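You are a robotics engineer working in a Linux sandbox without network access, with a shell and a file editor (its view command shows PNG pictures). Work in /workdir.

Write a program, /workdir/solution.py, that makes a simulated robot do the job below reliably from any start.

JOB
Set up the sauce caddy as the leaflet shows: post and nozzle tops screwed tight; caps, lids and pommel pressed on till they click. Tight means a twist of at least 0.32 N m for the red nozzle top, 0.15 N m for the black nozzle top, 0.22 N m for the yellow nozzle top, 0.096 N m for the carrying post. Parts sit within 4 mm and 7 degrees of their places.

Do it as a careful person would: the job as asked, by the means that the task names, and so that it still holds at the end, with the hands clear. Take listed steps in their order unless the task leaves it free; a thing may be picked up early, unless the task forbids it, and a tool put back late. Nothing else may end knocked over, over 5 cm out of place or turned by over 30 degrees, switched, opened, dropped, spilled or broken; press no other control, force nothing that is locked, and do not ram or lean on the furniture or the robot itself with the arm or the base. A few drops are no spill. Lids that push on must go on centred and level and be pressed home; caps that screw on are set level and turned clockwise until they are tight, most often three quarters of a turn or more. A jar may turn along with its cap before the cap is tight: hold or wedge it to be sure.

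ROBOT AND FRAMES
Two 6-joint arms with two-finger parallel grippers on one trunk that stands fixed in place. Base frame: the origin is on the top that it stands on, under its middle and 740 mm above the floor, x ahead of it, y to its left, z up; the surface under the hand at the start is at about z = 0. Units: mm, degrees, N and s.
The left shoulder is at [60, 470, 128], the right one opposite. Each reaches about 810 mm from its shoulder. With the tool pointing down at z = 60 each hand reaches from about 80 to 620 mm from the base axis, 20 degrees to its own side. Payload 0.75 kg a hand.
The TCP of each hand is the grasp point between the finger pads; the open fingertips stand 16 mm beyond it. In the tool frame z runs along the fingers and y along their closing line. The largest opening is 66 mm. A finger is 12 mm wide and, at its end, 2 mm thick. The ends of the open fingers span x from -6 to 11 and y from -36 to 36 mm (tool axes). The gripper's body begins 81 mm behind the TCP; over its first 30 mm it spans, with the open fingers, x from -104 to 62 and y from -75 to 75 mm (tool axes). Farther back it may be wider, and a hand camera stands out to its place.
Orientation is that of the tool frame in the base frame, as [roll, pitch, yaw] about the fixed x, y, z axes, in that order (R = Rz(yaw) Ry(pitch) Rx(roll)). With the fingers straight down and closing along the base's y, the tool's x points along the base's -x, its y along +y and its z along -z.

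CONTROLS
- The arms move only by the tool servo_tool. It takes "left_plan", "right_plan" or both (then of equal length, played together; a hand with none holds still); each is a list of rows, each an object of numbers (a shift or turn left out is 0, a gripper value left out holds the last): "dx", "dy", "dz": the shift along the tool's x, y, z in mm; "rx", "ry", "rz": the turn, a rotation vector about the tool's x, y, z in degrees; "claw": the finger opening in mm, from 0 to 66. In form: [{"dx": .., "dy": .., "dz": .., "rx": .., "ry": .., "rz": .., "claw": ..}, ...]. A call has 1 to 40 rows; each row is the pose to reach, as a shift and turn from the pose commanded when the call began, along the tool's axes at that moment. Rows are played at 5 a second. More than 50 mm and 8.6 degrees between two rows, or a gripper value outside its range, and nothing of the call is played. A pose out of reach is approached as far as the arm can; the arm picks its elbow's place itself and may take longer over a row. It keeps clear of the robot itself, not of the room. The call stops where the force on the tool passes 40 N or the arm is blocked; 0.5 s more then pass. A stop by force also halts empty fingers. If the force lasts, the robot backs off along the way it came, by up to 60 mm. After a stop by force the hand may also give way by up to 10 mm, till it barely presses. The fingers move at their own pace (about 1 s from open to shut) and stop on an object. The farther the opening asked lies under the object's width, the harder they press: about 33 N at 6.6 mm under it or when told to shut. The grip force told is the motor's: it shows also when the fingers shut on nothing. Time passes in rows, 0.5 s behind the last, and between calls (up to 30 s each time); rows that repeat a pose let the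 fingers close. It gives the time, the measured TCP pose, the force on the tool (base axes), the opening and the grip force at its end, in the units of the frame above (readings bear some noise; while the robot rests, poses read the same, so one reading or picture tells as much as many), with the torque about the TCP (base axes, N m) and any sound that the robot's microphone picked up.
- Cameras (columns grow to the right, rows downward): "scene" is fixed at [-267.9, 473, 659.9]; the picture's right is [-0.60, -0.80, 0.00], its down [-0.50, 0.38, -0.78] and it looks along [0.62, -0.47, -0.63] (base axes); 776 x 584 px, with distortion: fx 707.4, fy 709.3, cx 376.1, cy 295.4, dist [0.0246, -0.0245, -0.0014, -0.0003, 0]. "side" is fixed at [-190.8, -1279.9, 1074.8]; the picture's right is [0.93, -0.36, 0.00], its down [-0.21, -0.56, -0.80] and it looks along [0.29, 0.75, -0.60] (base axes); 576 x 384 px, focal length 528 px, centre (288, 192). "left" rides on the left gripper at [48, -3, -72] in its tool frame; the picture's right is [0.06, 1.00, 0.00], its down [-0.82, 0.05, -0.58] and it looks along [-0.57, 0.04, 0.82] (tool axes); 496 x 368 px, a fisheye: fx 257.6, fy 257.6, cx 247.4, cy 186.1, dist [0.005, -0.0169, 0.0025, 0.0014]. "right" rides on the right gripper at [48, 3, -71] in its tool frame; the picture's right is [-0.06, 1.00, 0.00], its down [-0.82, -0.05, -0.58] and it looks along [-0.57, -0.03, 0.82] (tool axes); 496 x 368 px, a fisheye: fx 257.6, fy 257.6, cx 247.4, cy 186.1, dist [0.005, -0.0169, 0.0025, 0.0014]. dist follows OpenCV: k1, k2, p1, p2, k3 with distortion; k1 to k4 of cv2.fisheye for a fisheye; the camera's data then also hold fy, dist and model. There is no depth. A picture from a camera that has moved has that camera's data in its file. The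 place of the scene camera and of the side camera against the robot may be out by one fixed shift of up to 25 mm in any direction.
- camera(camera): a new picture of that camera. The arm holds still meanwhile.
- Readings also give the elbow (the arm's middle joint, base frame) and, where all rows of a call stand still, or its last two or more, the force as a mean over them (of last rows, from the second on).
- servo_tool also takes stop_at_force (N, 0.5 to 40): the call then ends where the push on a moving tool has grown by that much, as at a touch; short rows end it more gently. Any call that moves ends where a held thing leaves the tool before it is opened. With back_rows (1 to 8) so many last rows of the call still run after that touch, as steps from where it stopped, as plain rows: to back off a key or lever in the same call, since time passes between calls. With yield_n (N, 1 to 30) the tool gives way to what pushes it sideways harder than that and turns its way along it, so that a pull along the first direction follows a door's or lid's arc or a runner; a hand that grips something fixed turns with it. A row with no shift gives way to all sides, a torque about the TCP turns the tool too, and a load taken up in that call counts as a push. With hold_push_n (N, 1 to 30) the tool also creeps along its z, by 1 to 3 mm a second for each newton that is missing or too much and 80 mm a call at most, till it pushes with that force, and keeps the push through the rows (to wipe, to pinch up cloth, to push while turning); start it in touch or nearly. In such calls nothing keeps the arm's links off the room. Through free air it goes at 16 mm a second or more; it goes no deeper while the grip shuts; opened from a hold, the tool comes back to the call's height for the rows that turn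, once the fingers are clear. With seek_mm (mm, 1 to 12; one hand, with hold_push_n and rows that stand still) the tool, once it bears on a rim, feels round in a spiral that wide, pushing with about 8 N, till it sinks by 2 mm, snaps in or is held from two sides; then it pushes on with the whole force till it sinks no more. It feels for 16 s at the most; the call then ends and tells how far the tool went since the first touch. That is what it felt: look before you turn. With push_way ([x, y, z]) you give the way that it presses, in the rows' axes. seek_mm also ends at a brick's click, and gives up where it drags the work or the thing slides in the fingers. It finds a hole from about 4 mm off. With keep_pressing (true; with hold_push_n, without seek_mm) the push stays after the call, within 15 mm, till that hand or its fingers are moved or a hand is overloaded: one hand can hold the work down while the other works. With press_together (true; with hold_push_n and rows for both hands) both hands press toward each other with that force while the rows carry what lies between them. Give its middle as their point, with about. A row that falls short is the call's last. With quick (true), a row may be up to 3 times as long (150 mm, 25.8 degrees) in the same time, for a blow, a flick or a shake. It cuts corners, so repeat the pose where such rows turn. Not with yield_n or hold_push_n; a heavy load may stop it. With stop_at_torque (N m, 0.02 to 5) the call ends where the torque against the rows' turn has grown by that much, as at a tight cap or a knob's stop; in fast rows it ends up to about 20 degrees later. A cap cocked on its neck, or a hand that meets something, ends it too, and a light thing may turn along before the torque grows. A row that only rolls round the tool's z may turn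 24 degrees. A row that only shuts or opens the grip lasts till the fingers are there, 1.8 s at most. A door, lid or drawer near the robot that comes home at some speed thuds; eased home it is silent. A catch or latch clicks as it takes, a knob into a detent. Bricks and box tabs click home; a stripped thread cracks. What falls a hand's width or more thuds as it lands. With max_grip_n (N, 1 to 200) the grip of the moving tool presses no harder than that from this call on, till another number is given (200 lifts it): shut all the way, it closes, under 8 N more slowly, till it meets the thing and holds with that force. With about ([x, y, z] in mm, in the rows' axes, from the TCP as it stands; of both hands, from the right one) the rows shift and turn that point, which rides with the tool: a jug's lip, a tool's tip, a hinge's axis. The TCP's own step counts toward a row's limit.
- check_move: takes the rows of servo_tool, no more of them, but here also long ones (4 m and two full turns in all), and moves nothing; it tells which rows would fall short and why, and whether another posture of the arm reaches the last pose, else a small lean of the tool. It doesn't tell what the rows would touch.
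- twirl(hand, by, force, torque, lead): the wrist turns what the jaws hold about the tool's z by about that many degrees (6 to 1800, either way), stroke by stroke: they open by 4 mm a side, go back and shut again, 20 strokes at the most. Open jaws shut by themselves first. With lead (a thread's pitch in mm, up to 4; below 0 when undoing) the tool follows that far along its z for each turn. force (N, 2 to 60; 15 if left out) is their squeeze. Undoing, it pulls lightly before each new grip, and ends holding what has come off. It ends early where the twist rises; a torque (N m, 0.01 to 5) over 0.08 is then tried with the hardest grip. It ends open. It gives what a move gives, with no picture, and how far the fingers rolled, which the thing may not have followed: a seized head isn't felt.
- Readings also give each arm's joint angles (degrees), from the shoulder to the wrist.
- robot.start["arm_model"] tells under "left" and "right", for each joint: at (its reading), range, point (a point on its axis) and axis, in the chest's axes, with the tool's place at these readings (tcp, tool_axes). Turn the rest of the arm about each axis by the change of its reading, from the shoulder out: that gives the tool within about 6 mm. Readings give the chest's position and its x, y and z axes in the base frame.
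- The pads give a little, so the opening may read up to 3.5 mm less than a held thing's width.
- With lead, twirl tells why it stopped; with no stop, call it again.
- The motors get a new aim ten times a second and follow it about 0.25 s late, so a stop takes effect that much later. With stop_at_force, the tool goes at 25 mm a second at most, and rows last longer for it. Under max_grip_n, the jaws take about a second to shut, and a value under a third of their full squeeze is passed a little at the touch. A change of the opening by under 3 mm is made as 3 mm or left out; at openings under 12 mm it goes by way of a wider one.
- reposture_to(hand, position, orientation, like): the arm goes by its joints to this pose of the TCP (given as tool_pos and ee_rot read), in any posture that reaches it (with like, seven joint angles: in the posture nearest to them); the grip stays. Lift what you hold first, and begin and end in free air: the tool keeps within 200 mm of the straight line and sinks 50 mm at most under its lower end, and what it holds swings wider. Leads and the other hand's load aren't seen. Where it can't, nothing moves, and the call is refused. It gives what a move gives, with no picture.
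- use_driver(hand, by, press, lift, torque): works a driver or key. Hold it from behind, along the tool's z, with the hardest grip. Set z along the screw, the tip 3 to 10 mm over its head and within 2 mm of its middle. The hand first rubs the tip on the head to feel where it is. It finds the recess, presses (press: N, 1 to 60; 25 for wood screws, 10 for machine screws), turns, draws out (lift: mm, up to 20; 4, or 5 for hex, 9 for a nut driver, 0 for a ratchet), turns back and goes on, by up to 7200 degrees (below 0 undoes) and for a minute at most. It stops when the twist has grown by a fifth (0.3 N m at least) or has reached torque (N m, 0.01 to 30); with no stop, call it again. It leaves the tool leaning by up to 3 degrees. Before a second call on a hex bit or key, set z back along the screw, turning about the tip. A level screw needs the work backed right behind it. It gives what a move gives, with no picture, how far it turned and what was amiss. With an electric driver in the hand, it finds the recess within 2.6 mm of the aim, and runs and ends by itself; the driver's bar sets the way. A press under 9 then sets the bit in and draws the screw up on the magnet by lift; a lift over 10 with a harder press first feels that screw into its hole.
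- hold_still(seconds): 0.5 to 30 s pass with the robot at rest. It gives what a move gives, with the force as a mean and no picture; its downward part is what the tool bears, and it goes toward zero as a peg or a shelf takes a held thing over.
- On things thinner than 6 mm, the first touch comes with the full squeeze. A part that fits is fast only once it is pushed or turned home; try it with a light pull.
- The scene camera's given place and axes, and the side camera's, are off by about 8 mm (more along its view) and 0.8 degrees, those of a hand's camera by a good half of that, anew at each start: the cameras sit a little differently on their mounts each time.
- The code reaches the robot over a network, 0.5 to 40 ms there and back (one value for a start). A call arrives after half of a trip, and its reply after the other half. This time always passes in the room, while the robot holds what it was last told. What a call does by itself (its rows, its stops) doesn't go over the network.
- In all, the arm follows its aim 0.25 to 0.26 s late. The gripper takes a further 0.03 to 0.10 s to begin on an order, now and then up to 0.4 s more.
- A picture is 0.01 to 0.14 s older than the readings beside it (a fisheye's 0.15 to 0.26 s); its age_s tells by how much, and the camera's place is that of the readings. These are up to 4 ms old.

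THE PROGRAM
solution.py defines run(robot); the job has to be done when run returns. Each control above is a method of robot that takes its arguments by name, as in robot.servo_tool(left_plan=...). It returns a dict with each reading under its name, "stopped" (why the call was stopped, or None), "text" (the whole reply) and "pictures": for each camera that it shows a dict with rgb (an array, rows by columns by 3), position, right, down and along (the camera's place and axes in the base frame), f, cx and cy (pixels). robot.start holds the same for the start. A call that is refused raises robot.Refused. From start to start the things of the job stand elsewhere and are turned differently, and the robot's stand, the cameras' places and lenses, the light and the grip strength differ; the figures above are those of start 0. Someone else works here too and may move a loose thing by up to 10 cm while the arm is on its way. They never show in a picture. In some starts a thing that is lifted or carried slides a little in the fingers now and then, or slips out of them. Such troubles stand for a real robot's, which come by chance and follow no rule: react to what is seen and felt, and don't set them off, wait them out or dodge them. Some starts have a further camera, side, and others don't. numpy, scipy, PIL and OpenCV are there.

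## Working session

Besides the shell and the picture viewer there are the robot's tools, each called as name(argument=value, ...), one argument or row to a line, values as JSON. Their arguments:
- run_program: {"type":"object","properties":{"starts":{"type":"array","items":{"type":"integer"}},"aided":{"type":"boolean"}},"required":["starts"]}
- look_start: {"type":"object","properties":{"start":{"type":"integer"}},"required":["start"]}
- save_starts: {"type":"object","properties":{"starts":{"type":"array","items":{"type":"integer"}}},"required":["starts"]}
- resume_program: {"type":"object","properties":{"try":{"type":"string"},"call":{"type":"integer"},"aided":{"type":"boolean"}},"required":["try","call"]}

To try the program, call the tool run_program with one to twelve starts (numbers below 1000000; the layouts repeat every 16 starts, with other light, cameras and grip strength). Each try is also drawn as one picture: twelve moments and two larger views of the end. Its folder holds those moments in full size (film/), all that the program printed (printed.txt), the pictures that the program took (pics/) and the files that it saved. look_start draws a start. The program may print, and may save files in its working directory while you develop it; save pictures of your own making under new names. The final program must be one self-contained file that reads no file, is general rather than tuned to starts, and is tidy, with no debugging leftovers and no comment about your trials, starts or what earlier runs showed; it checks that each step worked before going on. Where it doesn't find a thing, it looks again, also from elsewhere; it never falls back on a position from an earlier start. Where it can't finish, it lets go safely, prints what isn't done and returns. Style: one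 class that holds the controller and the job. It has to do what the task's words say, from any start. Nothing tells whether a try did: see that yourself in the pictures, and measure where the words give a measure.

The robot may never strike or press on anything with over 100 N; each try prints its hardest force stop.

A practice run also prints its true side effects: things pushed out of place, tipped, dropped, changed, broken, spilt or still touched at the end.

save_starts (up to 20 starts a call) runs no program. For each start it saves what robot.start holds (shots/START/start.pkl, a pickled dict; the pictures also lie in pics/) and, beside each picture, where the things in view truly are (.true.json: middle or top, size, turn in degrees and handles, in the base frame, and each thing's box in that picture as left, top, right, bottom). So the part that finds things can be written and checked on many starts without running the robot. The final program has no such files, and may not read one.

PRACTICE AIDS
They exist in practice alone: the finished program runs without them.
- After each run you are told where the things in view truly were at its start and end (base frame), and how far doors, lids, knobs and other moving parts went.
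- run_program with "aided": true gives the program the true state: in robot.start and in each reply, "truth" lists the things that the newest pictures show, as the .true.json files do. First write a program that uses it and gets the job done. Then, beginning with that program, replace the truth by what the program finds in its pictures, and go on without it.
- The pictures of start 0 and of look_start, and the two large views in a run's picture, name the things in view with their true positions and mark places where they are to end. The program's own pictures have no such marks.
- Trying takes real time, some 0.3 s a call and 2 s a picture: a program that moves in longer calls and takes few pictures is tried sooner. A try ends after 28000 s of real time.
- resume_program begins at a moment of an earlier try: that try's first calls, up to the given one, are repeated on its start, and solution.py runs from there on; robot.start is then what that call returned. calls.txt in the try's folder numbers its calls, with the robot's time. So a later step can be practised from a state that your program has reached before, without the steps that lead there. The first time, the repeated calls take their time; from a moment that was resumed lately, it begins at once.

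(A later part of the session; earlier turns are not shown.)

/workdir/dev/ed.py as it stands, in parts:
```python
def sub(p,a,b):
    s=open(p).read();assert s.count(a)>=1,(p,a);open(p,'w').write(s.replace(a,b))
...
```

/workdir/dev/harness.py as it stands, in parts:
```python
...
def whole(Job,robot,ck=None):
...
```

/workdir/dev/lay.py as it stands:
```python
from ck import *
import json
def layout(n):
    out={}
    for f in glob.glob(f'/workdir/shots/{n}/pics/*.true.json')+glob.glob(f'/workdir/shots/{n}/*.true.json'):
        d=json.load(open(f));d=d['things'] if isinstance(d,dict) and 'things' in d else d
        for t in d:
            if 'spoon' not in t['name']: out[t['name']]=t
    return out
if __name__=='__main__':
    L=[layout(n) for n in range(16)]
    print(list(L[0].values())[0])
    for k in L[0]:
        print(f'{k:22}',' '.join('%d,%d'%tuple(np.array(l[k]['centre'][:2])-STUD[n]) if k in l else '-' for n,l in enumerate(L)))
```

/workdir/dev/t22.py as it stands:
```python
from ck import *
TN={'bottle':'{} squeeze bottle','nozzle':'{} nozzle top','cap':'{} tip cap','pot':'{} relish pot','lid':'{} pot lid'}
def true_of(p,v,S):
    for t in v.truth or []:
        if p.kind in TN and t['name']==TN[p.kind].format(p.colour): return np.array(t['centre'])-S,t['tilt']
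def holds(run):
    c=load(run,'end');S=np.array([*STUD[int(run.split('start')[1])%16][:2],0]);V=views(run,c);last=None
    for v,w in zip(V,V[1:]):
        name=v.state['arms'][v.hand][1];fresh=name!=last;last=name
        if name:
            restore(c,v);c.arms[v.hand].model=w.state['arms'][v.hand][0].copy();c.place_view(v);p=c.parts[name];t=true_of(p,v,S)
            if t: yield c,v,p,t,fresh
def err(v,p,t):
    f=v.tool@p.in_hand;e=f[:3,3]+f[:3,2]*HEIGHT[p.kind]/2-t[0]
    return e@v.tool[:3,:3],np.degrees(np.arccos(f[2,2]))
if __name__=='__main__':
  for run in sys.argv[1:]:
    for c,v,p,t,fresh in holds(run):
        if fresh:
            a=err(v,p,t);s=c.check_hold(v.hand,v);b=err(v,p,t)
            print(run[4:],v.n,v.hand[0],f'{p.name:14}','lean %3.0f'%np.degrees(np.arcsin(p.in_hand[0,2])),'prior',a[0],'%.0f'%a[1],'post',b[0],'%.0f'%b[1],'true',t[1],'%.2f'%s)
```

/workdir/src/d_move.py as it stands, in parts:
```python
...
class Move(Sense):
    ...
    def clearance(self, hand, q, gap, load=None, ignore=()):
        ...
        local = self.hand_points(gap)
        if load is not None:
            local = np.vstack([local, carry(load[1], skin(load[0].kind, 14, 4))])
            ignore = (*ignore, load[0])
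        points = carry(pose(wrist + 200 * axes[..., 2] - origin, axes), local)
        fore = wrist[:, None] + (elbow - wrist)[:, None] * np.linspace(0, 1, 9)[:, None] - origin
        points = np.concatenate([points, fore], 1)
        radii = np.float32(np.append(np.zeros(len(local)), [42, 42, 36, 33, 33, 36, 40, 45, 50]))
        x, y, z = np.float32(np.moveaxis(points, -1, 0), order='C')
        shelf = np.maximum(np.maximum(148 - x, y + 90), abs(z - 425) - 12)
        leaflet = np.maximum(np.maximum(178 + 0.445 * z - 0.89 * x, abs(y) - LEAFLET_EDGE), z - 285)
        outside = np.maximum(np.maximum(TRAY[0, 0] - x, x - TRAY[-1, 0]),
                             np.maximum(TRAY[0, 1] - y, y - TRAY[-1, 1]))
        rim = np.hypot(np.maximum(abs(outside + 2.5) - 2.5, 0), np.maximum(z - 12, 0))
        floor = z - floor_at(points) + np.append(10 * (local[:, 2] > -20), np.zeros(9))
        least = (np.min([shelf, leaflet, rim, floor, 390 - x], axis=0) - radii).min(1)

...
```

```bash
cd /workdir; cat src/c_sense.py; cat dev/fake.py dev/harness.py dev/ed.py
```

```text
from b_vision import *
# ---------------------------------------------------------------- the robot and its job

# An arm's model: joint offsets, sag at shoulder and elbow, camera mount, origin of the caddy.
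MODEL_GUESS = np.array([0, 0, 0, 0, 0, 0, 0.04, 0.04, 0, 0, 0, 0, 0, 0, 280, -30, 0])
MODEL_SPREAD = np.array([0.8, 0.4, 0.4, 2.5, 2, 2.5, 0.1, 0.15, 6, 6, 6, 0.4, 0.4, 0.4, 200, 200, 1.5])
POSE_NOISE = np.diag(np.array([0.35, 0.35, 0.35, 0.07, 0.07, 0.07]) ** 2)
MOUNT_NOISE = np.diag(np.array([0.2, 0.2, 0.2, 0.1, 0.1, 0.15]) ** 2)


def softened(weight, noise):
    return np.linalg.solve(np.eye(6) + weight @ noise, weight)


def joint_errors(model, q):
    errors = np.broadcast_to(model[:6], q.shape).copy()
    fore = np.sin(np.radians(q[..., 1] + q[..., 2]))
    errors[..., 1] += model[6] * (np.sin(np.radians(q[..., 1] + 11)) + fore) / 1.5
    errors[..., 2] += model[7] * fore
    return errors


SAUCES = {'yellow': -40, 'black': 40, 'red': 120}
RELISHES = {'green': 120, 'orange': 40, 'blue': -40}
SPOONS = {'first': ((150, 15), (-55, -118)), 'second': ((150, 65), (0, -118)),
          'third': ((150, 115), (55, -118))}
POST_STAND = (150, -55)
# The rings, sockets and stud on the plate, and the holders on the tray: x, y, radius, top.
FIXTURES = np.array([(50, y, 28.7, 43) for y in SAUCES.values()]
                    + [(-50, y, 29.5, 29) for y in RELISHES.values()]
                    + [(*socket, 8.5, 45) for _, socket in SPOONS.values()] + [(0, 0, 3, 27)])
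HOLDERS = [(*holder, 9, 31) for holder, _ in SPOONS.values()] + [(*POST_STAND, 3, 22)]
# The feet of the arms and of the camera pole, in the base frame.
FEET = [(60, 470, 112, 75), (60, -470, 112, 75), (0, 0, 52, 100)]
POLE = np.array([(0, 0, 60), (-200, 0, 690.0)])
LEAFLET_EDGE = 235
LYING = about(EZ, np.arange(0, 360, 30.0))[..., 0]


def first(pair):
    return pair[0]


class Sense:
    def __init__(self, robot):
        self.robot, self.now = robot, robot.start
        self.arms = {hand: SimpleNamespace(model=MODEL_GUESS.copy(), mount=None, fingers=None,
                                           sights=[], aim=self.reading(hand), adrift=True,
                                           drift=np.zeros(6), way=np.zeros(6), held=None,
                                           parked=True) for hand in SIDE}
        self.parts = {}
        self.gains = {hand: np.ones(3) for hand in SIDE}
        self.plate, self.clicked = np.eye(4), False
        self.dice, self.whim = np.random.default_rng(0), 0.0
        self.add_part('post', 'grey', place=(0, 0, 18), frame=pose([*POST_STAND, TRAY_FLOOR]))
        for colour, y in SAUCES.items():
            self.add_part(f'{colour} bottle', colour, place=(50, y, PLATE_TOP))
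        for kind, carrier in (('nozzle', 'bottle'), ('cap', 'nozzle')):
            for colour in SAUCES:
                self.add_part(f'{colour} {kind}', colour, carrier=f'{colour} {carrier}')
        for colour, y in RELISHES.items():
            self.add_part(f'{colour} pot', colour, place=(-50, y, PLATE_TOP))
        for colour in RELISHES:
            self.add_part(f'{colour} lid', colour, carrier=f'{colour} pot')
        for name, (holder, socket) in SPOONS.items():
            self.add_part(f'{name} spoon', 'grey', place=(*socket, PLATE_TOP),
                          frame=pose([*holder, TRAY_FLOOR]))
        self.add_part('pommel', 'brown', carrier='post')

    def add_part(self, name, colour, place=None, carrier=None, frame=None):
        """Notes a part, in the leaflet's order; it belongs on a place of the plate or on a carrier."""
        self.parts[name] = SimpleNamespace(name=name, kind=name.split()[-1], colour=colour,
                                           place=place, carrier=carrier, frame=frame, in_hand=None,
                                           missed_at=[], sure=False, placed=False, done=False)

    def standing_about(self, *except_for):
        """The parts whose places are known and that no hand holds."""
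        return [part for part in self.parts.values() if part.frame is not None
                and part.in_hand is None and not any(part is other for other in except_for)]

    def fixtures(self):
        on_plate = FIXTURES.copy()
        on_plate[:, :2] = carry(self.plate, FIXTURES[:, :3])[:, :2]
        return np.vstack([on_plate, HOLDERS])

    # ------------------------------------------------------------ readings and calibration

    def reading(self, hand):
        rotation = Rotation.from_euler('xyz', self.now[hand + '_ee_rot'], degrees=True)
        return pose(self.now[hand + '_tool_pos'], rotation.as_matrix())

    def joints(self, hand):
        return backward(hand, self.reading(hand))

    def gap(self, hand):
        return self.now[hand + '_finger_gap']

    def modelled(self, hand, q, model):
        return pose(-model[14:]) @ forward(hand, q + joint_errors(model, q))

    def tool(self, hand):
        """Where the tool truly is."""
        return self.modelled(hand, self.joints(hand), self.arms[hand].model)

    def joints_for(self, hand, frames):
        """The joint readings at which the tool truly is at these poses."""
        arm = self.arms[hand]
        q = backward(hand, pose(arm.model[14:]) @ frames)
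        return q - joint_errors(arm.model, q)

    def calibrate(self, hand):
        """Fits the arm's model to all camera poses that were measured so far."""
        arm = self.arms[hand]
        q, cameras, weights = (np.array(column) for column in zip(*arm.sights))
        weights = np.concatenate([weights, [arm.fingers[1]]])

        def misfit(model):
            mount = nudged(arm.mount, model[8:14])
            return np.vstack([twist_between(cameras, self.modelled(hand, q, model) @ mount),
                              twist_between(arm.fingers[0], mount)])

        prior = np.diag(1 / MODEL_SPREAD ** 2)
        for step in range(4):
            error = misfit(arm.model)
            slopes = np.stack([misfit(arm.model + 0.01 * e) - error for e in np.eye(17)], -1) / 0.01
            size = np.einsum('ni,nij,nj->n', error, weights, error)
            trust = 1 / (1 + size / 12) if step else np.ones(len(size))
            weighted = np.swapaxes(slopes, 1, 2) @ weights * trust[:, None, None]
            pull = (weighted @ error[..., None]).sum(0)[:, 0] + prior @ (arm.model - MODEL_GUESS)
            arm.model = arm.model - np.linalg.solve((weighted @ slopes).sum(0) + prior, pull)

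    def snap(self, hand):
        """A picture of a hand's camera, in the tool's frame."""
        arm = self.arms[hand]
        shot = self.robot.camera(camera=hand)['pictures'][hand]
        view = SimpleNamespace(rgb=shot['rgb'], hand=hand, gap=self.gap(hand), masks={},
                               focus=np.array([shot['f'], shot['fy']]),
                               centre=np.array([shot['cx'], shot['cy']]),
                               lens=np.append(np.flip(shot['dist']), 1))
        axes = np.array([shot['right'], shot['down'], shot['along']]).T
        camera = pose(shot['position'], Rotation.from_matrix(axes).as_matrix())
        if arm.mount is None:
            arm.mount = inverse(self.reading(hand)) @ camera
        if len(arm.sights) == 0:
            mount, weight = fit_mount(view, arm.mount)
            arm.fingers = mount, softened(weight, MOUNT_NOISE)
            arm.model[8:14] = twist_between(arm.mount, mount)
        view.q = backward(hand, camera @ inverse(arm.mount))
        view.camera = nudged(arm.mount, arm.model[8:14])
        rows, columns = np.indices(view.rgb.shape[:2])
        rim = np.hypot(columns - view.centre[0], rows - view.centre[1]) > 262
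        rim[:2] = rim[-2:] = rim[:, :2] = rim[:, -2:] = True
        view.free = np.uint8(~rim & (silhouette(view, finger_bodies(view.gap), 2) == 0))
        return view

    def place_view(self, view):
        arm = self.arms[view.hand]
        view.tool = self.modelled(view.hand, view.q, arm.model)
        view.camera = view.tool @ nudged(arm.mount, arm.model[8:14])

    def follow_plate(self, view, usable):
        """Notes how far the caddy, with all that stands on it, has slid on the tray."""
        spread = [0.5, 0.5, 0.6, 0.1, 0.1, 0.1, 1, 1, 0.35]
        plate, _, _ = fit_camera(view, usable, self.plate, spread, (10, 7, 5, 4, 3))
        for part in self.standing_about():
            if part.placed:
                part.frame = plate @ inverse(self.plate) @ part.frame
        self.plate = plate

    def look(self, hand):
        """Takes a picture and improves the calibration with the tray and plate in it."""
        arm, view = self.arms[hand], self.snap(hand)
        self.place_view(view)
        things = [b for part in self.standing_about() for b in bodies(part)] + self.held_bodies(view)
        usable = view.free & (1 - silhouette(view, things, 3))
        if not arm.sights:
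            view.camera = pose(search_tray(view)) @ view.camera
            spread, reaches, needed = [30, 30, 8, 3, 3, 3], (25, 25, 20, 20, 15, 15, 10, 10), 140
        elif len(arm.sights) < 4:
            spread, reaches, needed = [5, 5, 3, 1, 1, 1], (16, 16, 12, 10), 60
        else:
            spread, reaches, needed = [2, 2, 2, 0.5, 0.5, 0.5], (), 30
        if self.parts['post'].placed:
            self.follow_plate(view, usable)
        _, weight, view.agree = fit_camera(view, usable, self.plate, spread + [1e-3] * 3,
                                           reaches + (7, 5, 4, 3, 3))
        if view.agree >= needed:
            arm.sights.append((view.q, view.camera, softened(weight, POSE_NOISE)))
            self.calibrate(hand)
        self.place_view(view)
        bare = silhouette(view, [TRAY]) & usable & (1 - silhouette(view, [carry(self.plate, PLATE)], 4))
        if np.count_nonzero(bare) > 3000 and view.agree >= needed:
            tray = np.median(view.rgb[bare > 0], axis=0)
            gain = TRAY_COLOUR / tray
            if tray.max() > 245:
                gain = self.gains[hand] / self.gains[hand][2] * gain[2]
            self.gains[hand] = gain
        view.gain = self.gains[hand]
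        return view

    # ------------------------------------------------------------ finding things

    def held_bodies(self, view):
        part = self.arms[view.hand].held
        return [] if part is None else bodies(part, view.tool @ part.in_hand)

    def usable(self, view, part):
        """The pixels where no other known thing hides the part or could be taken for it."""
        if part.in_hand is not None:
            alike = [b for other in self.standing_about() if other.colour == part.colour for b in bodies(other)]
            return view.free & (1 - silhouette(view, alike, 1))
        eye, hiding = view.camera[:3, 3], self.held_bodies(view)
        distance = np.inf if part.frame is None else np.linalg.norm(middle(part) - eye)
        for other in self.standing_about(part):
            alike = other.colour == part.colour or part.colour in ('black', 'brown')
            if alike or np.linalg.norm(middle(other) - eye) < distance and other.kind != 'spoon':
                hiding += bodies(other)
        if part.colour == 'black':
            origin = self.arms[view.hand].model[14:]
            hiding += [lathe((r, 0), (r, top)) + [x, y, 0] - origin for x, y, r, top in FEET]
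            elbow = arm_points(view.hand, view.q)[0]
            for a, b, r in ((*POLE, 24), (shoulder(view.hand), elbow, 50),
                            (shoulder(view.hand) - 90 * EZ, shoulder(view.hand), 62),
                            (shoulder(view.hand) - [190, 0, 90], shoulder(view.hand) - 90 * EZ, 62)):
                joints = np.linspace(a, b, 4) - origin
                hiding += [np.vstack([r * BALL + c, r * BALL + d]) for c, d in zip(joints, joints[1:])]
            hiding += [lathe((6, 20), (6, top)) + [x, y, 0] for x, y, r, top in self.fixtures() if r < 10]
        return view.free & (1 - silhouette(view, hiding, 1))

    def search(self, part, views, spots, toppled=False):
        """The best resting pose for a part in these views, and how well it agrees with them."""
        usables, found = [self.usable(view, part) for view in views], [(0.0, None)]
        spots = spots[(spots[:, 0] < TRAY[-1, 0]) | (abs(spots[:, 1]) > LEAFLET_EDGE)]
        families = [[EZ, *LYING[:6]]] if part.kind == 'cap' else [[EZ], LYING][:1 + toppled]
        for k, axes in enumerate(families):
            for frame in likely_poses(part, views, usables, spots, axes):
                score, frame = self.search_near(part, views, usables, frame, [frame[:3, 2]], 9.0)
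                doubted = any(np.linalg.norm(middle(part, frame) - spot) < 15 for spot in part.missed_at)
                found.append((score - 0.08 * k - 0.2 * doubted, frame))
        return max(found, key=first)

    def search_near(self, part, views, usables, frame, axes, radius):
        """The same within a radius around a pose."""
        if part.colour == 'black':
            views = [shaded(view, bodies(part, frame), usable) for view, usable in zip(views, usables)]
        spots = middle(part, frame) + level_grid(radius, 1.5)
        rough = [best_trial(part, resting(part.kind, spots, axis), views, usables) for axis in axes]
        found = []
        for _, frame in sorted(rough, key=first)[-3:]:
            spread = [20, 20, 0.15, 0.01, 0.01, 30 if abs(frame[2, 2]) < 0.7 else 0.01]
            frame, share = fit_part(part, frame, views, usables, spread)
            found.append(((agreement(part, frame, views, usables) + share) / 2, frame))
        return max(found, key=first)
"offline planner test: perfect arms and eyes"
from ck import *
from lay import layout
from t22 import TN
import traceback,collections
NOM={'black bottle':(130,350),'red bottle':(40,350),'yellow bottle':(-50,350),'red nozzle':(130,273),'yellow nozzle':(40,273),'black nozzle':(-50,273),
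 'green pot':(130,-220),'blue pot':(40,-220),'orange pot':(-50,-220),'green lid':(-50,-320),'orange lid':(40,-320),'blue lid':(130,-320),'pommel':(150,-125),
 'red cap':(-50,196),'yellow cap':(40,196),'black cap':(130,196)}
def reading(T): return list(T[:3,3]),list(Rotation.from_matrix(T[:3,:3]).as_euler('xyz',degrees=True))
class R:
    class Refused(Exception): pass
class Fake(Job):
    def __init__(s,seed):
        r=R();r.start={'clock':0};rng=np.random.default_rng(seed)
        for h,p in(('left',(296,194,286)),('right',(332,-119,252))):
            r.start[h+'_tool_pos'],r.start[h+'_ee_rot']=reading(pose(p,DOWN));r.start[h+'_finger_gap']=66.
        Job.__init__(s,r);s.notes=[];s.count=collections.Counter();s.true={}
        stud=np.array(STUD[seed] if seed<16 else (rng.choice([227,277,327]),rng.choice([-105,-55,-5,45])),float);s.stud=stud
        for h,a in s.arms.items():
            a.model[:6]=rng.normal(0,[.4,.2,.2,1.5,1.2,1.5]);a.model[14:]=[*stud+rng.normal(0,3,2),0]
            a.mount=pose([48,-3*SIDE[h],-72],Rotation.from_matrix(np.array([[0,1,0],[-.82,0,-.58],[-.58,0,.82]]).T).as_matrix())
        L=layout(seed) if seed<16 else {}
        for n,xy in NOM.items():
            p=s.parts[n];k=p.kind in TN and TN[p.kind].format(p.colour);ax=EZ
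            if p.kind=='cap': ax=about(EZ,rng.uniform(0,360))[:,0] if rng.random()<.85 else EZ*rng.choice([-1,1])
            if k in L: xy=np.array(L[k]['centre'][:2])-stud
            else:
                for t in range(300):
                    far={'cap':270,'nozzle':210,'bottle':170,'pot':45,'lid':200,'pommel':0}[p.kind]*(p.kind=='cap' or rng.random()<.7)*(seed>=16 or t>0 or 0)
                    if t>20: far=max(far,80)
                    q=np.array([*xy,0])+far*np.sqrt(rng.random())*about(EZ,rng.uniform(0,360))[:,0];b=q[:2]+stud;r=max(RADIUS[p.kind],10)
                    fl=floor_at(q+(r+2)*CIRCLE)
                    if np.ptp(fl) or fl[0]>10 or q[0]>(185 if abs(q[1])<260 else 205) or abs(b[1])>490 or b[0]<-36 or (far and q[1]*np.sign(xy[1])<30): continue
                    if min(np.hypot(b[0]-x,b[1]-y)-R_ for x,y,R_,_ in FEET)<r+7 or min(np.hypot(b[0]-60,abs(b[1])-470),999)>520: continue
                    if all(level_distance(middle(o),q)>RADIUS[o.kind]+r+12 for o in s.standing_about()): break
                xy=q[:2]
            p.frame=resting(p.kind,np.array([*xy,0.]),ax)
    def note(s,*a): s.notes.append(' '.join(map(str,a)))
    def survey(s):
        for h,side in SIDE.items():
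            s.put(h,s.joints_for(h,pose(np.array([230,200*side,330])-s.arms[h].model[14:],DOWN)))
        for h in SIDE: s.overview(h);s.park(h)
    def put(s,h,q): s.now[h+'_tool_pos'],s.now[h+'_ee_rot']=reading(forward(h,q))
    def anchor(s,h): s.arms[h].adrift=False
    def follow(s,h,path,rest=0,free=True,strain=0.,claw=None,**o):
        s.count['rows']+=len(path)+rest+2.5
        if claw is not None: s.now[h+'_finger_gap']=claw
        by=[f.name for f in traceback.extract_stack()]
        if 'travel' not in by:
            q=np.array(path);T=forward(h,q[-1])[:3,3]-s.arms[h].model[14:]
            near=[p for p in s.standing_about() if level_distance(middle(p),T)<(50 if p.kind=='post' and 'take' in by else 27)]
            if 'tighten_wedged' in by: near=[p for p in s.standing_about() if p.colour==s.cur.colour]
            c=s.clearance(h,q,s.gap(h),None,near).min()
            if c<0: s.note('slide hits',round(c),s.cur.name,[b for b in by if hasattr(Job,b)][-4:-1])
        s.put(h,path[-1]);return True
    def slide(s,h,goal,*a,**k):
        r=Job.slide(s,h,goal,*a,**k);m=np.linalg.norm(s.miss(h,goal))
        if m>1: s.note('slide short',round(m),s.cur.name,[f.name for f in traceback.extract_stack() if hasattr(Job,f.name)][-4:-1])
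        return r
    def claw(s,h,opening,**o):
        s.count['rows']+=7
        if opening==0:
            p=s.cur if s.moving is None else s.moving;opening=(HEIGHT if abs(s.tool(h)[:3,1]@p.frame[:3,2])>.7 else GRIP_WIDTH)[p.kind]-1
        s.now[h+'_finger_gap']=opening;return opening
    def roll(s,h,by,step=20,rest=0,**o):
        s.count['rows']+=abs(by)/step+rest+2.5;q=s.joints(h);q[5]-=SIDE[h]*by;s.put(h,q);return not o
    def twist(s,h): return 1.
    def press(s,h,t): s.clicked=True
    def look(s,h): s.count['looks']+=1;return SimpleNamespace(hand=h,tool=s.tool(h),camera=s.tool(h)@s.arms[h].mount)
    def refit(s,p,v,radius=12):
        e=unit(v.camera[:3,3]-middle(p))
        if p.kind=='cap' and abs(e@p.frame[:3,2])>.55: p.sure=True
        return True
    def check_hold(s,h,v): pass
    def sight(s,p,v): return .8
    def find(s,p): s.count['find']+=1
    moving=None
    def take(s,p,h,g):
        s.moving=p;s.count['takes']+=1
        if p.kind=='cap' and not p.sure and abs(p.frame[2,2])<.7: s.count['blind']+=1
        try: return Job.take(s,p,h,g)
        finally: s.moving=None
    def lookout(s,h,p,over):
        T=Job.lookout(s,h,p,over);s.count[f'{p.kind[:3]}{(T-over)[:3,3].round().astype(int)}']+=0;return T
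    def persist(s,step,p,n):
        s.cur=p
        def f(p):
            try: step(p)
            except Trouble as t: s.note('TROUBLE',step.__name__,p.name,t,middle(p).round() if p.frame is not None else '');raise
        return Job.persist(s,f,p,n)
def trial(seed):
    import io,contextlib
    t=time.time();c=Fake(seed)
    with contextlib.redirect_stdout(io.StringIO()):
        try: left=c.work()
        except Exception as e: left=traceback.format_exc()[-400:]
    k=c.count
    return f"{seed} {c.stud} left={left} takes={k['takes']} blind={k['blind']} T={k['rows']/5:.0f} cpu={time.time()-t:.0f}"+''.join('\n     '+n for n in list(dict.fromkeys(c.notes))[:6])
if __name__=='__main__':
    from multiprocessing import Pool
    with Pool(2) as P:
        for r in P.imap(trial,eval(sys.argv[1])): print(r,flush=True)
import sys,pickle,time,os,traceback,copy
import numpy as np
np.set_printoptions(suppress=True,linewidth=170,precision=1)
def snapshot(c):
    return dict(parts={k:(p.frame,p.in_hand,p.done) for k,p in c.parts.items()},arms={h:(a.model.copy(),a.held and a.held.name) for h,a in c.arms.items()},gains=dict(c.gains),plate=c.plate,by=[f.name for f in traceback.extract_stack() if '/src/' in f.filename or 'solution' in f.filename])
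def truth(c,*words):
    for e in c.robot.log[::-1]:
        if e['name']=='camera':
            return [(t['name'][:9],np.round(t['centre'],1).tolist(),t['yaw'],t['tilt']) for t in e['r'].get('truth',[]) if any(w in t['name'] for w in words)]
class Spy:
    "robot wrapper that logs"
    def __init__(s,r,n=0): s.r=r;s.start=r.start;s.Refused=r.Refused;s.log=[];s.n=n;s.c=None
    def __getattr__(s,name):
        f=getattr(s.r,name)
        def g(**k):
            r=f(**k);s.n+=1
            s.log.append(dict(n=s.n,name=name,k=k,r=r,last=s.c.now if s.c is not None and name=='camera' else None,state=snapshot(s.c) if s.c is not None and name=='camera' else None))
            t=[l for l in r['text'].split('\n') if not l.startswith(('left_','right_','chest','clock','stops so')) and 'joints allow' not in l] if name!='camera' else []
            if t: print(f'   [{s.n} {name}]',' | '.join(t)[:420])
            return r
        return g
def mark(c,name):
    d={k:v for k,v in vars(c).items() if k!='robot'}
    pickle.dump((c.robot.n,d),open(f'ck_{name}.pkl','wb'));print(f'MARK {name} call {c.robot.n} t={c.now["clock"]}')
def begin(cls,robot,ck=None):
    sys.stdout=open('out.txt','w',buffering=1)
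    s=Spy(robot);c=cls(s);s.c=c
    if ck:
        s.n,d=pickle.load(open(ck,'rb'));P=c.parts;vars(c).update(d);upgrade(c,P)
        for a in c.arms.values(): vars(a).setdefault('way',np.zeros(6));vars(a).setdefault('parked',True);vars(a).setdefault('busy',False)
        if 'left_tool_pos' in robot.start: c.now=robot.start
    return c
def end(c): pickle.dump(dict(start=c.robot.start,log=c.robot.log),open('log.pkl','wb'));mark(c,'end')
def guard(c,f):
    try: f()
    except Exception: traceback.print_exc(file=sys.stdout)
    end(c)
def st(c,h,tag=''):
    M=c.tool(h);print(tag,h[0],'tcp',M[:3,3],'z',(M[:3,2]*57.3).round(1)[:2],'gap',c.gap(h),'grip',c.now[h+'_grip_force'],'F',c.now[h+'_force'],'M',c.now[h+'_moment'],'t',c.now['clock'])
def sideview(c,h,target,dist,yaws,leans,minclear=6):
    "tool pose whose camera has target ~18 deg above its axis"
    import e_job as J
    best=None
    for l in leans:
        for y in yaws:
            R=J.facing(y,l);T=J.pose(np.array(target,float)-R@(c.arms[h].mount[:3,3]+dist*J.unit(np.array([-.25,0,1]))),R)
            q=c.joints_for(h,T)
            if J.joint_room(q)>0 and c.clearance(h,q[None],66)[0]>minclear: print('sideview',y,l);return T

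def short(v):
    from types import SimpleNamespace as N
    if isinstance(v,N): return getattr(v,'name',None) or ('view' if hasattr(v,'rgb') else '{'+' '.join(f'{k}={short(x)}' for k,x in vars(v).items())+'}')
    if isinstance(v,np.ndarray):
        if v.shape==(4,4): return f'<{v[:3,3]} z{(v[:3,2]*57.3).round(1)}>'
        return str(v.round(2)) if v.size<10 else f'arr{v.shape}'
    if isinstance(v,(tuple,list)): return '('+','.join(short(x) for x in v[:6])+')'
    if isinstance(v,float): return f'{v:.2f}'
    return str(v)
def trace(cls,names):
    "subclass that prints calls and results"
    class T(cls): pass
    depth=[0]
    def wrap(n):
        f=getattr(cls,n)
        def g(s,*a,**k):
            pre='  '*depth[0];depth[0]+=1;n0=s.robot.n
            big=n in('take','mount','survey','recover')
            if big: print(pre+f'>{n}',*[short(x) for x in a],f'[{n0}] t={s.now["clock"]}')
            try: r=f(s,*a,**k)
            except Exception as e: print(pre+f'!{n}',*[short(x) for x in a][:1],repr(e),f'[{s.robot.n}]');raise
            finally: depth[0]-=1
            extra=''
            for x in a:
                if hasattr(x,'kind') and n in('refit','inspect','find','sight'): extra=('%.2f '%x.score if n=='refit' else '')+short(x.frame)
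            if n=='check_hold': extra=short(s.arms[a[0]].held.in_hand)
            if n=='look': r_=f'agree {r.agree}'
            else: r_=short(r)
            print(pre+f'{n}',*[short(x) for x in a][:1],'->',r_,extra,f'[{s.robot.n}]')
            return r
        setattr(T,n,g)
    for n in names.split():
        if hasattr(cls,n): wrap(n)
    return T

def upgrade(c,P):
    "old checkpoints -> current part list"
    old=c.parts
    if 'brown pommel' in old:
        old['pommel']=old.pop('brown pommel');old['first spoon'],old['third spoon']=old['third spoon'],old['first spoon']
        for k,p in P.items():
            p.frame=old[k].frame
            if p.place is not None and np.hypot(*(p.frame[:2,3]-p.place[:2]))<6 or p.kind=='nozzle' and p.frame[2,3]>100: p.placed=p.done=True
        c.parts=P
    else:
        for k,p in P.items():
            for a,v in vars(p).items(): vars(old[k]).setdefault(a,v)
            old[k].colour,old[k].place=p.colour,p.place

NAMES='mount take refit check_hold hand_over righting inspect find set_down sight reach_round recover put_aside press_from_above'
def whole(Job,robot,ck=None):
    class X(Job):
        def mount(s,p):
            Job.mount(s,p);mark(s,p.name.replace(' ','_'))
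        def survey(s):
            if ck: return
            Job.survey(s);mark(s,'survey')
            for p in s.parts.values(): print('  ',p.name,short(p.frame))
        def recover(s,p):
            mark(s,f'trouble{s.robot.n}');Job.recover(s,p)
    c=begin(trace(X,NAMES),robot,ck)
    guard(c,lambda:print('LEFT OVER',c.work(),'plate',short(c.plate),heading_(c.plate)))
def heading_(f): return round(float(np.degrees(np.arctan2(f[1,0],f[0,0]))),2)
def sub(p,a,b):
    s=open(p).read();assert s.count(a)>=1,(p,a);open(p,'w').write(s.replace(a,b))
def between(p,a,b,new):
    s=open(p).read();i=s.index(a);j=s.index(b,i) if b else len(s);open(p,'w').write(s[:i]+new+s[j:])
G,V,S,M,H,J=['/workdir/src/'+f for f in('a_geo.py','b_vision.py','c_sense.py','d_move.py','e_job.py','f_steps.py')]
```

```bash
cd /workdir; cat src/b_vision.py
```

```text
from a_geo import *
# ---------------------------------------------------------------- shapes

CIRCLE = about(EZ, np.arange(0, 360, 9.0))[..., 0]


def lathe(*profile):
    """Corners of a convex body of revolution, from (radius, height) pairs."""
    return np.vstack([radius * CIRCLE + height * EZ for radius, height in profile])


def block(low, high):
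    return np.array(np.meshgrid(*zip(low, high)), float).reshape(3, -1).T


BALL = lathe((0.5, -0.9), (1, -0.35), (1, 0.35), (0.5, 0.9))[::3]
TRAY = block((-99.8, -385.0, 2.6), (189.9, 394.7, 11.6))
PLATE = block((-84.7, -146.6, 14), (84.7, 156.7, 14))
TRAY_FLOOR, PLATE_TOP = 9.0, 15.0

# Each kind of part: its convex pieces as (radius, height) profiles.
PROFILES = {
    'post': [[(9, 0), (9, 158)], [(4.7, 158), (4.7, 170), (3.7, 171)]],
    'bottle': [[(22, 0), (23.8, 1.5), (23.8, 90), (16.3, 98.6)], [(15.8, 98), (15.8, 114)]],
    'nozzle': [[(19.6, 0), (19.9, 14.7), (18.2, 16)], [(7.9, 15.3), (3.8, 27.8)],
               [(3.8, 27.8), (3.8, 40.6), (2.4, 44)]],
    'cap': [[(7, 0), (7, 16), (5.5, 18)]],
    'pot': [[(24.6, 0), (24.9, 44)]],
    'lid': [[(28.2, 0), (28.5, 10.6), (26.7, 12)]],
    'spoon': [[(3.7, 0), (3.7, 70)], [(2, 67.5), (7.4, 71.5), (11, 80), (11, 88), (7.4, 96.5), (2, 101)]],
    'pommel': [[(12.8, 0), (12.8, 14)], [(13, 14), (18.7, 18.3), (18.9, 27.7), (13.3, 32.8)]]}
BODIES = {kind: [lathe(*piece) for piece in pieces] for kind, pieces in PROFILES.items()}
BODIES['spoon'][1][:, 0] = BODIES['spoon'][1][:, 0] / 3 - 1.5
HEIGHT = {kind: pieces[-1][-1][1] for kind, pieces in PROFILES.items()}
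RADIUS = {kind: max(r for piece in pieces for r, _ in piece) for kind, pieces in PROFILES.items()}

# Each colour: the mix of red, green and blue that shows its edges; hue, saturation, value.
COLOURS = {
    'red': ((1, -1.1, 0), (-20, 15), (0.38, 1), (25, 999)),
    'orange': ((1, -1.1, 0), (13, 32), (0.45, 1), (40, 999)),
    'brown': ((1, -1.25, 0), (18, 36), (0.36, 0.75), (40, 175)),
    'yellow': ((0.39, 0.39, -1), (33, 54), (0.45, 1), (25, 999)),
    'green': ((-0.94, 1, 0), (72, 170), (0.22, 1), (15, 999)),
    'blue': ((-1, 0, 1), (195, 245), (0.12, 1), (20, 190)),
    'black': ((-1 / 6, -1 / 6, -1 / 6), (-60, 300), (0, 0.5), (0, 92)),
    'grey': ((0.2, 0.2, 0.4), (-60, 300), (0, 0.3), (60, 999))}
TRAY_COLOUR = np.array([210.0, 198.0, 160.0])


def skin(kind, step, stride):
    """Points all over a part."""
    return np.vstack([lathe(*np.linspace(a, b, 2 + int(b[1] - a[1]) // step))[::stride]
                      for piece in PROFILES[kind] for a, b in zip(piece, piece[1:])])


def floor_at(points):
    """Height of the table, tray or plate under points."""
    height, x, y = 0.0, points[..., 0], points[..., 1]
    for (low, *_, high), top in ((TRAY, TRAY_FLOOR), (PLATE, PLATE_TOP)):
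        height = np.where((x > low[0]) & (x < high[0]) & (y > low[1]) & (y < high[1]), top, height)
    return height


def middle(part, frame=None):
    return carry(part.frame if frame is None else frame, HEIGHT[part.kind] / 2 * EZ[None])[0]


def bodies(part, frame=None):
    return [carry(part.frame if frame is None else frame, b) for b in BODIES[part.kind]]


def upright(axis):
    """The axes of a part whose z is axis and whose y is level."""
    heading = np.degrees(np.arctan2(axis[1], axis[0]))
    return about(EZ, heading) @ about(EY, np.degrees(np.arccos(np.clip(axis[2], -1, 1))))


def resting(kind, spots, axis):
    """Poses of a part that rests on the floor, its middle over spots and its axis as given."""
    rotation = upright(axis)
    corners = (np.vstack(BODIES[kind]) - HEIGHT[kind] / 2 * EZ) @ rotation.T
    height = floor_at(spots) - corners[:, 2].min()
    return pose(spots * [1, 1, 0] + height[..., None] * EZ - HEIGHT[kind] / 2 * axis, rotation)


# Outline of the +y finger as its camera sees it, with the jaws shut: start, end, samples.
FINGER_EDGES = [((15.29, 17.61, -20), (8.44, 2.56, 14.2), 16),
                ((3.38, 0.0, 15.74), (0.07, 0.0, 15.64), 6),
                ((-2.54, 0.22, 12.97), (-25.58, 6.67, -50), 24)]
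FINGER_BODY = [np.array([(8, 1.5, 17), (5, 0, 16), (-1.6, 0, 16), (-30, 7.5, -62), (-30, 30, -62),
                         (20, 28, -44), (20, 5, -44)], float),
               block((-30, 7.5, -75), (30, 32, -44))]


# ---------------------------------------------------------------- pictures

def project(view, points):
    """Pixels of points in a fisheye view."""
    c = (points - view.camera[:3, 3]) @ view.camera[:3, :3]
    radius = np.hypot(c[..., 0], c[..., 1]) + 1e-9
    angle = np.arctan2(radius, c[..., 2])
    bent = angle * np.polyval(view.lens, np.minimum(angle, 1.4) ** 2)
    return view.centre + view.focus * c[..., :2] * (bent / radius)[..., None]


def sample(image, pixels, smooth=False):
    """Values of an image at pixels; zero outside of it."""
    flat = pixels.reshape(-1, 2).astype(np.float32)
    grid = np.resize(flat, (len(flat) // 1000 + 1, 1000, 2))
    values = cv2.remap(image, grid, None, cv2.INTER_LINEAR if smooth else cv2.INTER_NEAREST)
    return values.ravel()[:len(flat)].reshape(pixels.shape[:-1])


def outline(view, corners, step=3.0):
    """Points on the outline of a convex body, about step pixels apart, and their tangents."""
    rays = unit(corners - view.camera[:3, 3])
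    below = (rays[:, 2] < -0.02).all()
    frame = swing(EZ, unit(np.array([1e-3, 0, -1])) if below else unit(rays.mean(0)))
    local = rays @ frame
    if local[:, 2].min() < 0.015:
        return np.zeros((0, 3)), np.zeros((0, 3))
    flat = (1000 * local[:, :2] / local[:, 2:]).astype(np.float32)
    first = cv2.convexHull(flat, returnPoints=False)[:, 0]
    second = np.roll(first, -1)
    lengths = np.linalg.norm(rays[first] - rays[second], axis=1) * view.focus[0]
    ends = np.cumsum(lengths)
    along = np.arange(step / 2, ends[-1], step)
    side = np.searchsorted(ends, along)
    a, b = corners[first[side]], corners[second[side]]
    share = 1 - (ends[side] - along) / lengths[side]
    near, far = (np.linalg.norm(end - view.camera[:3, 3], axis=1) for end in (a, b))
    share = share * near / (share * near + (1 - share) * far)
    return a + (b - a) * share[:, None], unit(b - a)


def silhouette(view, bodies, grow=0):
    """Mask of the pixels that convex bodies cover."""
    mask = np.zeros(view.rgb.shape[:2], np.uint8)
    for corners in bodies:
        points = outline(view, corners, 2.0)[0]
        points = points[unit(points - view.camera[:3, 3]) @ view.camera[:3, 2] > -0.3]
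        if len(points) > 2:
            cv2.fillPoly(mask, [np.round(16 * project(view, points)).astype(np.int32)], 1, shift=4)
    return cv2.dilate(mask, np.ones((2 * grow + 1,) * 2, np.uint8))


def find_edges(view, points, tangents, image, usable, reach, contrast, either=False):
    """Looks across an outline for the place where the image falls off, or either falls or rises.

    Gives the points whose edge was found, how far outside it lies in pixels, and by how many
    pixels a shift of the point would move it outward.
    """
    if not len(points):
        return np.zeros((0, 3)), np.zeros(0), np.zeros((0, 3))
    pixels = project(view, points)
    slopes = np.stack([project(view, points + 0.05 * e) - pixels for e in np.eye(3)], -1) / 0.05
    normals = unit((slopes @ tangents[..., None])[..., 0])[:, ::-1] * [1, -1]
    steps = np.arange(-reach - 2, reach + 2.01, 0.5)
    across = pixels[:, None] + steps[:, None] * normals[:, None]
    kernel = np.array([[1, 1, 1, 0.6, 0, -0.6, -1, -1, -1]]) / 3.6
    fall = cv2.filter2D(sample(image, across, True), -1, kernel)[:, 4:-4]
    seen = sample(usable, across) > 0
    fall, steps = (abs(fall) if either else fall) * (seen[:, :-8] & seen[:, 8:]), steps[4:-4]
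    peak = np.zeros_like(fall, bool)
    peak[:, 1:-1] = (fall[:, 1:-1] >= fall[:, :-2]) & (fall[:, 1:-1] >= fall[:, 2:])
    best = np.argmax(peak * fall * np.exp(-0.35 * (steps / reach) ** 2), 1).clip(1, len(steps) - 2)
    rows = np.arange(len(best))
    a, b, c = (fall[rows, best + k] for k in (-1, 0, 1))
    offsets = steps[best] + 0.25 * np.clip((a - c) / (a - 2 * b + c - 1e-9), -2, 2)
    found = peak[rows, best] & (b > contrast) & (a > 0) & (c > 0)
    return points[found], offsets[found], (normals[:, None] @ slopes)[found, 0]


def edge_equations(edges, pivot, spread):
    """Robust normal equations for the twist about pivot that lays outlines on their edges."""
    points, offsets, slopes = (np.concatenate(column) for column in zip(*edges))
    jacobian = np.hstack([slopes, np.radians(np.cross(points - pivot, slopes))])
    trust = 1 / (1 + (offsets / spread) ** 2) ** 2
    weighted = jacobian.T * trust / spread ** 2
    return weighted @ jacobian, weighted @ offsets, int((abs(offsets) < 1).sum())


def channel(view, mix):
    return cv2.GaussianBlur(view.rgb.astype(np.float32) @ np.float32(mix), (0, 0), 0.5)


YELLOWNESS, DARKNESS = np.array([0.5, 0.5, -1]), np.array([-1, -1, -1]) / 6


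def finger_outline(gap):
    points, tangents = [], []
    for side in (1, -1):
        for start, end, count in FINGER_EDGES:
            points.append((np.linspace(start, end, count) + gap / 2 * EY) * [1, side, 1])
            tangents.append(np.tile(unit(np.subtract(start, end)) * [side, 1, side], (count, 1)))
    return np.vstack(points), np.vstack(tangents)


def finger_bodies(gap):
    return [(corners + gap / 2 * EY) * [1, side, 1] for corners in FINGER_BODY for side in (1, -1)]


def fit_mount(view, mount):
    """Camera pose in the tool frame, and its information, from the outline of the fingers."""
    view = SimpleNamespace(**{**vars(view), 'camera': mount})
    dark, usable = channel(view, DARKNESS), np.ones(view.rgb.shape[:2], np.uint8)
    points, tangents = finger_outline(view.gap)
    along = unit(project(view, points + tangents) - project(view, points))
    outward = 4 * along[:, ::-1] * [1, -1]
    shifts = np.mgrid[-20:20.1:1.5, -20:20.1:1.5, -15:15.1:3].reshape(3, -1).T @ mount[:3, :3].T
    pixels = project(view, points - shifts[:, None])
    fall = sample(dark, pixels - outward) - sample(dark, pixels + outward)
    view.camera = pose(shifts[np.clip(fall, -10, 25).sum(1).argmax()]) @ mount
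    prior = np.diag(1 / np.array([8, 8, 8, 0.4, 0.4, 0.4]) ** 2)
    for reach in (10, 8, 6, 4, 3, 3):
        edges = [find_edges(view, points, tangents, dark, usable, reach, 10)]
        weight, pull, _ = edge_equations(edges, view.camera[:3, 3], reach / 4)
        pull = -pull + prior @ twist_between(view.camera, mount)
        view.camera = nudged(view.camera, np.linalg.solve(weight + prior, pull))
    return view.camera, weight


def search_tray(view):
    """The level shift of the camera that lays the tray's pattern best on the picture."""
    cell, reach = 5.0, 36
    x, y = np.meshgrid(np.arange(-330, 420, cell), np.arange(-630, 630, cell), indexing='ij')
    pixels = project(view, np.stack([x, y, np.full_like(x, TRAY_FLOOR)], -1))
    tint = channel(view, YELLOWNESS) / (channel(view, -2 * DARKNESS) + 30)
    seen = sample(view.free, pixels) > 0
    tint = sample(tint, pixels)
    tint = np.clip(tint, *np.percentile(tint[seen], [15, 92]))
    tint = (tint - tint[seen].mean()) * seen
    inside = [(x > b[0, 0]) & (x < b[-1, 0]) & (y > b[0, 1]) & (y < b[-1, 1]) for b in (TRAY, PLATE)]
    pattern = np.float32(inside[0] & ~inside[1])[reach:-reach, reach:-reach]
    match = cv2.matchTemplate(np.float32(tint), pattern, cv2.TM_CCORR)
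    return -cell * np.append(np.array(np.unravel_index(match.argmax(), match.shape)) - reach, 0)


def fit_camera(view, usable, plate, spread, reaches):
    """Moves the view's camera, and the caddy's plate, till tray and plate lie on their edges.

    spread tells how far the camera may shift and turn, and the plate slide and turn. Gives the
    plate's pose, the information that the edges hold on the camera, and how many of them agree.
    """
    yellow, starts = channel(view, YELLOWNESS), (view.camera, plate)
    prior, level = np.diag(1 / np.square(spread)), np.eye(6)[:, [0, 1, 5]]
    for reach in reaches:
        eye, sliding = view.camera[:3, 3], level.copy()
        sliding[:3, 2] = np.radians(np.cross(EZ, eye - plate[:3, 3]))
        weight, pull, agree = np.zeros((9, 9)), np.zeros(9), 0
        for body, sign, share in ((TRAY, 1, 0), (carry(plate, PLATE), -1, 1)):
            edges = find_edges(view, *outline(view, body, 4.0), sign * yellow, usable, reach, 7)
            own_weight, own_pull, count = edge_equations([edges], eye, reach / 4)
            effect = np.hstack([-np.eye(6), share * sliding])
            weight += effect.T @ own_weight @ effect
            pull, agree = pull + effect.T @ own_pull, agree + count
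        back = np.append(twist_between(view.camera, starts[0]), twist_between(plate, starts[1]) @ level)
        step = np.linalg.solve(weight + prior, pull + prior @ back)
        view.camera, plate = nudged(view.camera, step[:6]), nudged(plate, level @ step[6:])
    return plate, weight[:6, :6], agree


def colour_mask(view, colour):
    if colour not in view.masks:
        smooth = cv2.GaussianBlur(view.rgb, (0, 0), 0.7) * np.float32(view.gain)
        view.hsv = cv2.cvtColor(smooth, cv2.COLOR_RGB2HSV)
        view.hsv[..., 0] = (view.hsv[..., 0] + 60) % 360 - 60
        low, high = np.array(COLOURS[colour][1:]).T
        view.masks[colour] = np.uint8(((view.hsv >= low) & (view.hsv <= high)).all(-1))
    return view.masks[colour]


def shaded(view, pieces, usable):
    """A copy of the view in which black means dark for the light that falls around these bodies."""
    black, shape = colour_mask(view, 'black'), silhouette(view, pieces)
    light, wide = view.hsv[..., 2], cv2.dilate(shape, np.ones((25, 25), np.uint8))
    inside, around = light[(wide & usable & black) > 0], light[((wide - shape) & usable) > 0]
    if len(inside) > 20 and len(around) > 20:
        black = black & (light < 0.45 * np.percentile(inside, 20) + 0.55 * np.median(around))
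    return SimpleNamespace(**{**vars(view), 'masks': {'black': black}})


def agreement(part, frame, views, usables):
    """How well a part at this pose explains the patch of its colour: 1 at best."""
    hits, counts, size = np.zeros(2), np.zeros(2), 0
    for view, usable in zip(views, usables):
        shape, colour = silhouette(view, bodies(part, frame)), colour_mask(view, part.colour)
        inner = cv2.erode(shape, np.ones((3, 3), np.uint8))
        near, far = (cv2.dilate(shape, np.ones((k, k), np.uint8)) for k in (3, 9))
        for k, zone in enumerate((inner & usable, (far - near) & usable)):
            hits[k] += np.count_nonzero(zone & colour)
            counts[k] += np.count_nonzero(zone)
        size += np.count_nonzero(inner)
    inside, around = hits / (counts + 5)
    return (inside - around) * min(1.0, 4 * counts[0] / (size + 1))


def outer_outline(view, pieces, step):
    """The outline of several convex pieces together."""
    outlines = []
    for k, piece in enumerate(pieces):
        points, tangents = outline(view, piece, step)
        outer = sample(silhouette(view, pieces[:k] + pieces[k + 1:]), project(view, points)) == 0
        outlines.append((points[outer], tangents[outer]))
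    return [np.vstack(column) for column in zip(*outlines)]


def best_trial(part, trials, views, usables, doubts=0.0):
    """Of poses that lie close together, the one whose outline best encloses the part's colour."""
    central = np.linalg.norm(trials - trials.mean(0), axis=(1, 2)).argmin()
    frame, scores = trials[central], np.zeros(len(trials)) - doubts
    for view, usable in zip(views, usables):
        points, tangents = outer_outline(view, bodies(part, frame), 3.0)
        if len(points) > 8:
            chosen = np.linspace(0, len(points) - 1, min(len(points), 70)).astype(int)
            points, rays = points[chosen], points[chosen] - view.camera[:3, 3]
            pixel = np.linalg.norm(rays, axis=1)[:, None] / view.focus[0]
            outward = unit(np.cross(tangents[chosen], rays)) * np.maximum(0.9, 1.2 * pixel)
            vote = np.float32(usable) * (np.float32(colour_mask(view, part.colour)) * 2 - 1)
            for out in (-2.5, -1, 1, 2.5):
                probes = carry(trials @ inverse(frame), points + out * outward)
                scores -= np.sign(out) * sample(vote, project(view, probes)).mean(1) / 4
    return scores.max(), trials[scores.argmax()]


def fit_part(part, frame, views, usables, spread, axes=np.eye(3), reaches=(6, 4, 3, 3), pivot=None):
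    """The pose near frame that lays the part's outline on its edges, and the share that agrees.

    spread tells how far it may shift along and turn about the given axes.
    """
    both = np.kron(np.eye(2), axes)
    prior = both @ np.diag(1 / np.square(spread)) @ both.T
    images = [channel(view, COLOURS[part.colour][0] * view.gain) for view in views]
    offset = pose(EZ * HEIGHT[part.kind] / 2 if pivot is None else pivot)
    start = centre = frame @ offset
    for reach in reaches:
        pieces, edges, seen = bodies(part, centre @ inverse(offset)), [], 0
        for view, image, usable in zip(views, images, usables):
            points, tangents = outer_outline(view, pieces, 2.5)
            edges.append(find_edges(view, points, tangents, image, usable, reach, 7,
                                    part.colour == 'grey'))
            seen += np.count_nonzero(sample(cv2.erode(usable, np.ones((5, 5))), project(view, points)))
        weight, pull, agree = edge_equations(edges, centre[:3, 3], reach / 4)
        pull = pull + prior @ twist_between(centre, start)
        centre = nudged(centre, np.linalg.solve(weight + prior, pull))
    return centre @ inverse(offset), agree / (seen + 5)


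def near_end(frame, view):
    """Of a cap's end that faces the camera: its outward direction, how squarely it is seen, and
    how light its middle is beside its brim."""
    eye, centre = view.camera[:3, 3], carry(frame, HEIGHT['cap'] / 2 * EZ[None])[0]
    outward = frame[:3, 2] * np.sign(frame[:3, 2] @ (eye - centre))
    end = centre + HEIGHT['cap'] / 2 * outward
    light = view.rgb.max(-1) + np.float32(2)
    rings = (level_grid(1, 1)[:, None] + radius * CIRCLE for radius in (1.8, 5.2))
    inner, brim = (sample(light, project(view, end + ring @ frame[:3, :3].T), True) for ring in rings)
    return outward, outward @ unit(eye - end), min(inner.mean(1) / (np.percentile(brim, 35, axis=1) + 0.1))


def likely_poses(part, views, usables, spots, axes, count=4):
    """The resting poses, over spots, at which most of the part lies on its colour."""
    hull = skin(part.kind, 30, 11)
    hull = hull[np.hypot(hull[:, 0], hull[:, 1]) > 0.6 * RADIUS[part.kind]]
    hull = (hull - hull.mean(0)) * 0.88 + hull.mean(0)
    votes = [np.float32(usable) * (np.float32(colour_mask(view, part.colour)) * 2 - 1)
             for view, usable in zip(views, usables)]
    scores, frames = [], []
    for axis in axes:
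        trials = resting(part.kind, spots, axis)
        cores = carry(trials, hull.mean(0)[None])[:, 0]
        trials = trials[sum(sample(vote, project(view, cores))
                            for view, vote in zip(views, votes)) > 0]
        points = carry(trials, hull)
        scores.append(sum(sample(vote, project(view, points)).mean(-1)
                          for view, vote in zip(views, votes)))
        frames.append(trials)
    scores, frames, best = np.concatenate(scores), np.concatenate(frames), []
    centres = carry(frames, hull.mean(0)[None])[:, 0]
    while len(best) < count and len(scores) and scores.max() > 0:
        top = scores.argmax()
        best.append(frames[top])
        scores[np.linalg.norm(centres - centres[top], axis=1) < 1.5 * RADIUS[part.kind] + 5] = 0
    return best
```

```bash
cd /workdir/dev; python - <<'E'
from ed import *
sub(M,"np.float32(np.moveaxis(points, -1, 0), order='C')","np.ascontiguousarray(np.moveaxis(points, -1, 0), np.float32)")
E
cat > ../solution.py <<'E'
import sys; sys.path[:0]=['/workdir/src','/workdir/dev']
from f_steps import *
from harness import *
def run(robot):
    whole(Job,robot)
E
export OMP_NUM_THREADS=1 OPENBLAS_NUM_THREADS=1; time python fake.py "[5,1]"
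```

```text
5 [ 327. -105.] left=[] takes=28 blind=0 T=682 cpu=29
1 [277. -55.] left=[] takes=27 blind=0 T=661 cpu=30
real	0m30.491s
user	0m54.809s
sys	0m4.010s
```

```bash
cd /workdir/dev; export OMP_NUM_THREADS=1 OPENBLAS_NUM_THREADS=1; time python fake.py "[0,2,3,4,6,7,8,9,10,11,12,13,14,15]"; python names.py
```

```text
0 [277. -55.] left=[] takes=28 blind=0 T=676 cpu=33
2 [277. -55.] left=[] takes=28 blind=0 T=690 cpu=34
3 [277. -55.] left=[] takes=28 blind=0 T=672 cpu=27
4 [277. -55.] left=[] takes=26 blind=0 T=634 cpu=34
     TROUBLE mount yellow cap no clear way for the arm [161. 231.  18.]
6 [327. -55.] left=['black cap'] takes=26 blind=0 T=637 cpu=41
     TROUBLE mount black cap there is no way to take the black cap [109.  73.  16.]
7 [227.  -5.] left=['black nozzle', 'black cap'] takes=19 blind=0 T=502 cpu=32
     TROUBLE mount black nozzle there is no way to take the black nozzle [-45. 427.  22.]
8 [ 327. -105.] left=[] takes=26 blind=1 T=657 cpu=33
9 [277.  -5.] left=['yellow cap'] takes=23 blind=0 T=579 cpu=49
     TROUBLE mount yellow cap there is no way to take the yellow cap [176. 183.  16.]
10 [277. -55.] left=[] takes=27 blind=0 T=658 cpu=31
11 [277.  45.] left=[] takes=25 blind=0 T=616 cpu=31
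12 [327.  -5.] left=[] takes=30 blind=0 T=701 cpu=35
13 [291. -69.] left=[] takes=26 blind=0 T=629 cpu=27
14 [277.  -5.] left=['red cap'] takes=25 blind=0 T=627 cpu=45
     TROUBLE mount red cap there is no way to take the red cap [-84. 221.  16.]
15 [227.  -5.] left=['black nozzle', 'black cap'] takes=24 blind=1 T=626 cpu=39
     TROUBLE mount black nozzle there is no way to take the black nozzle [-134.  340.   22.]
missing attrs set() | unused methods set() | unused globals {'Job'}
real	4m6.414s
user	7m45.748s
sys	0m17.881s
```

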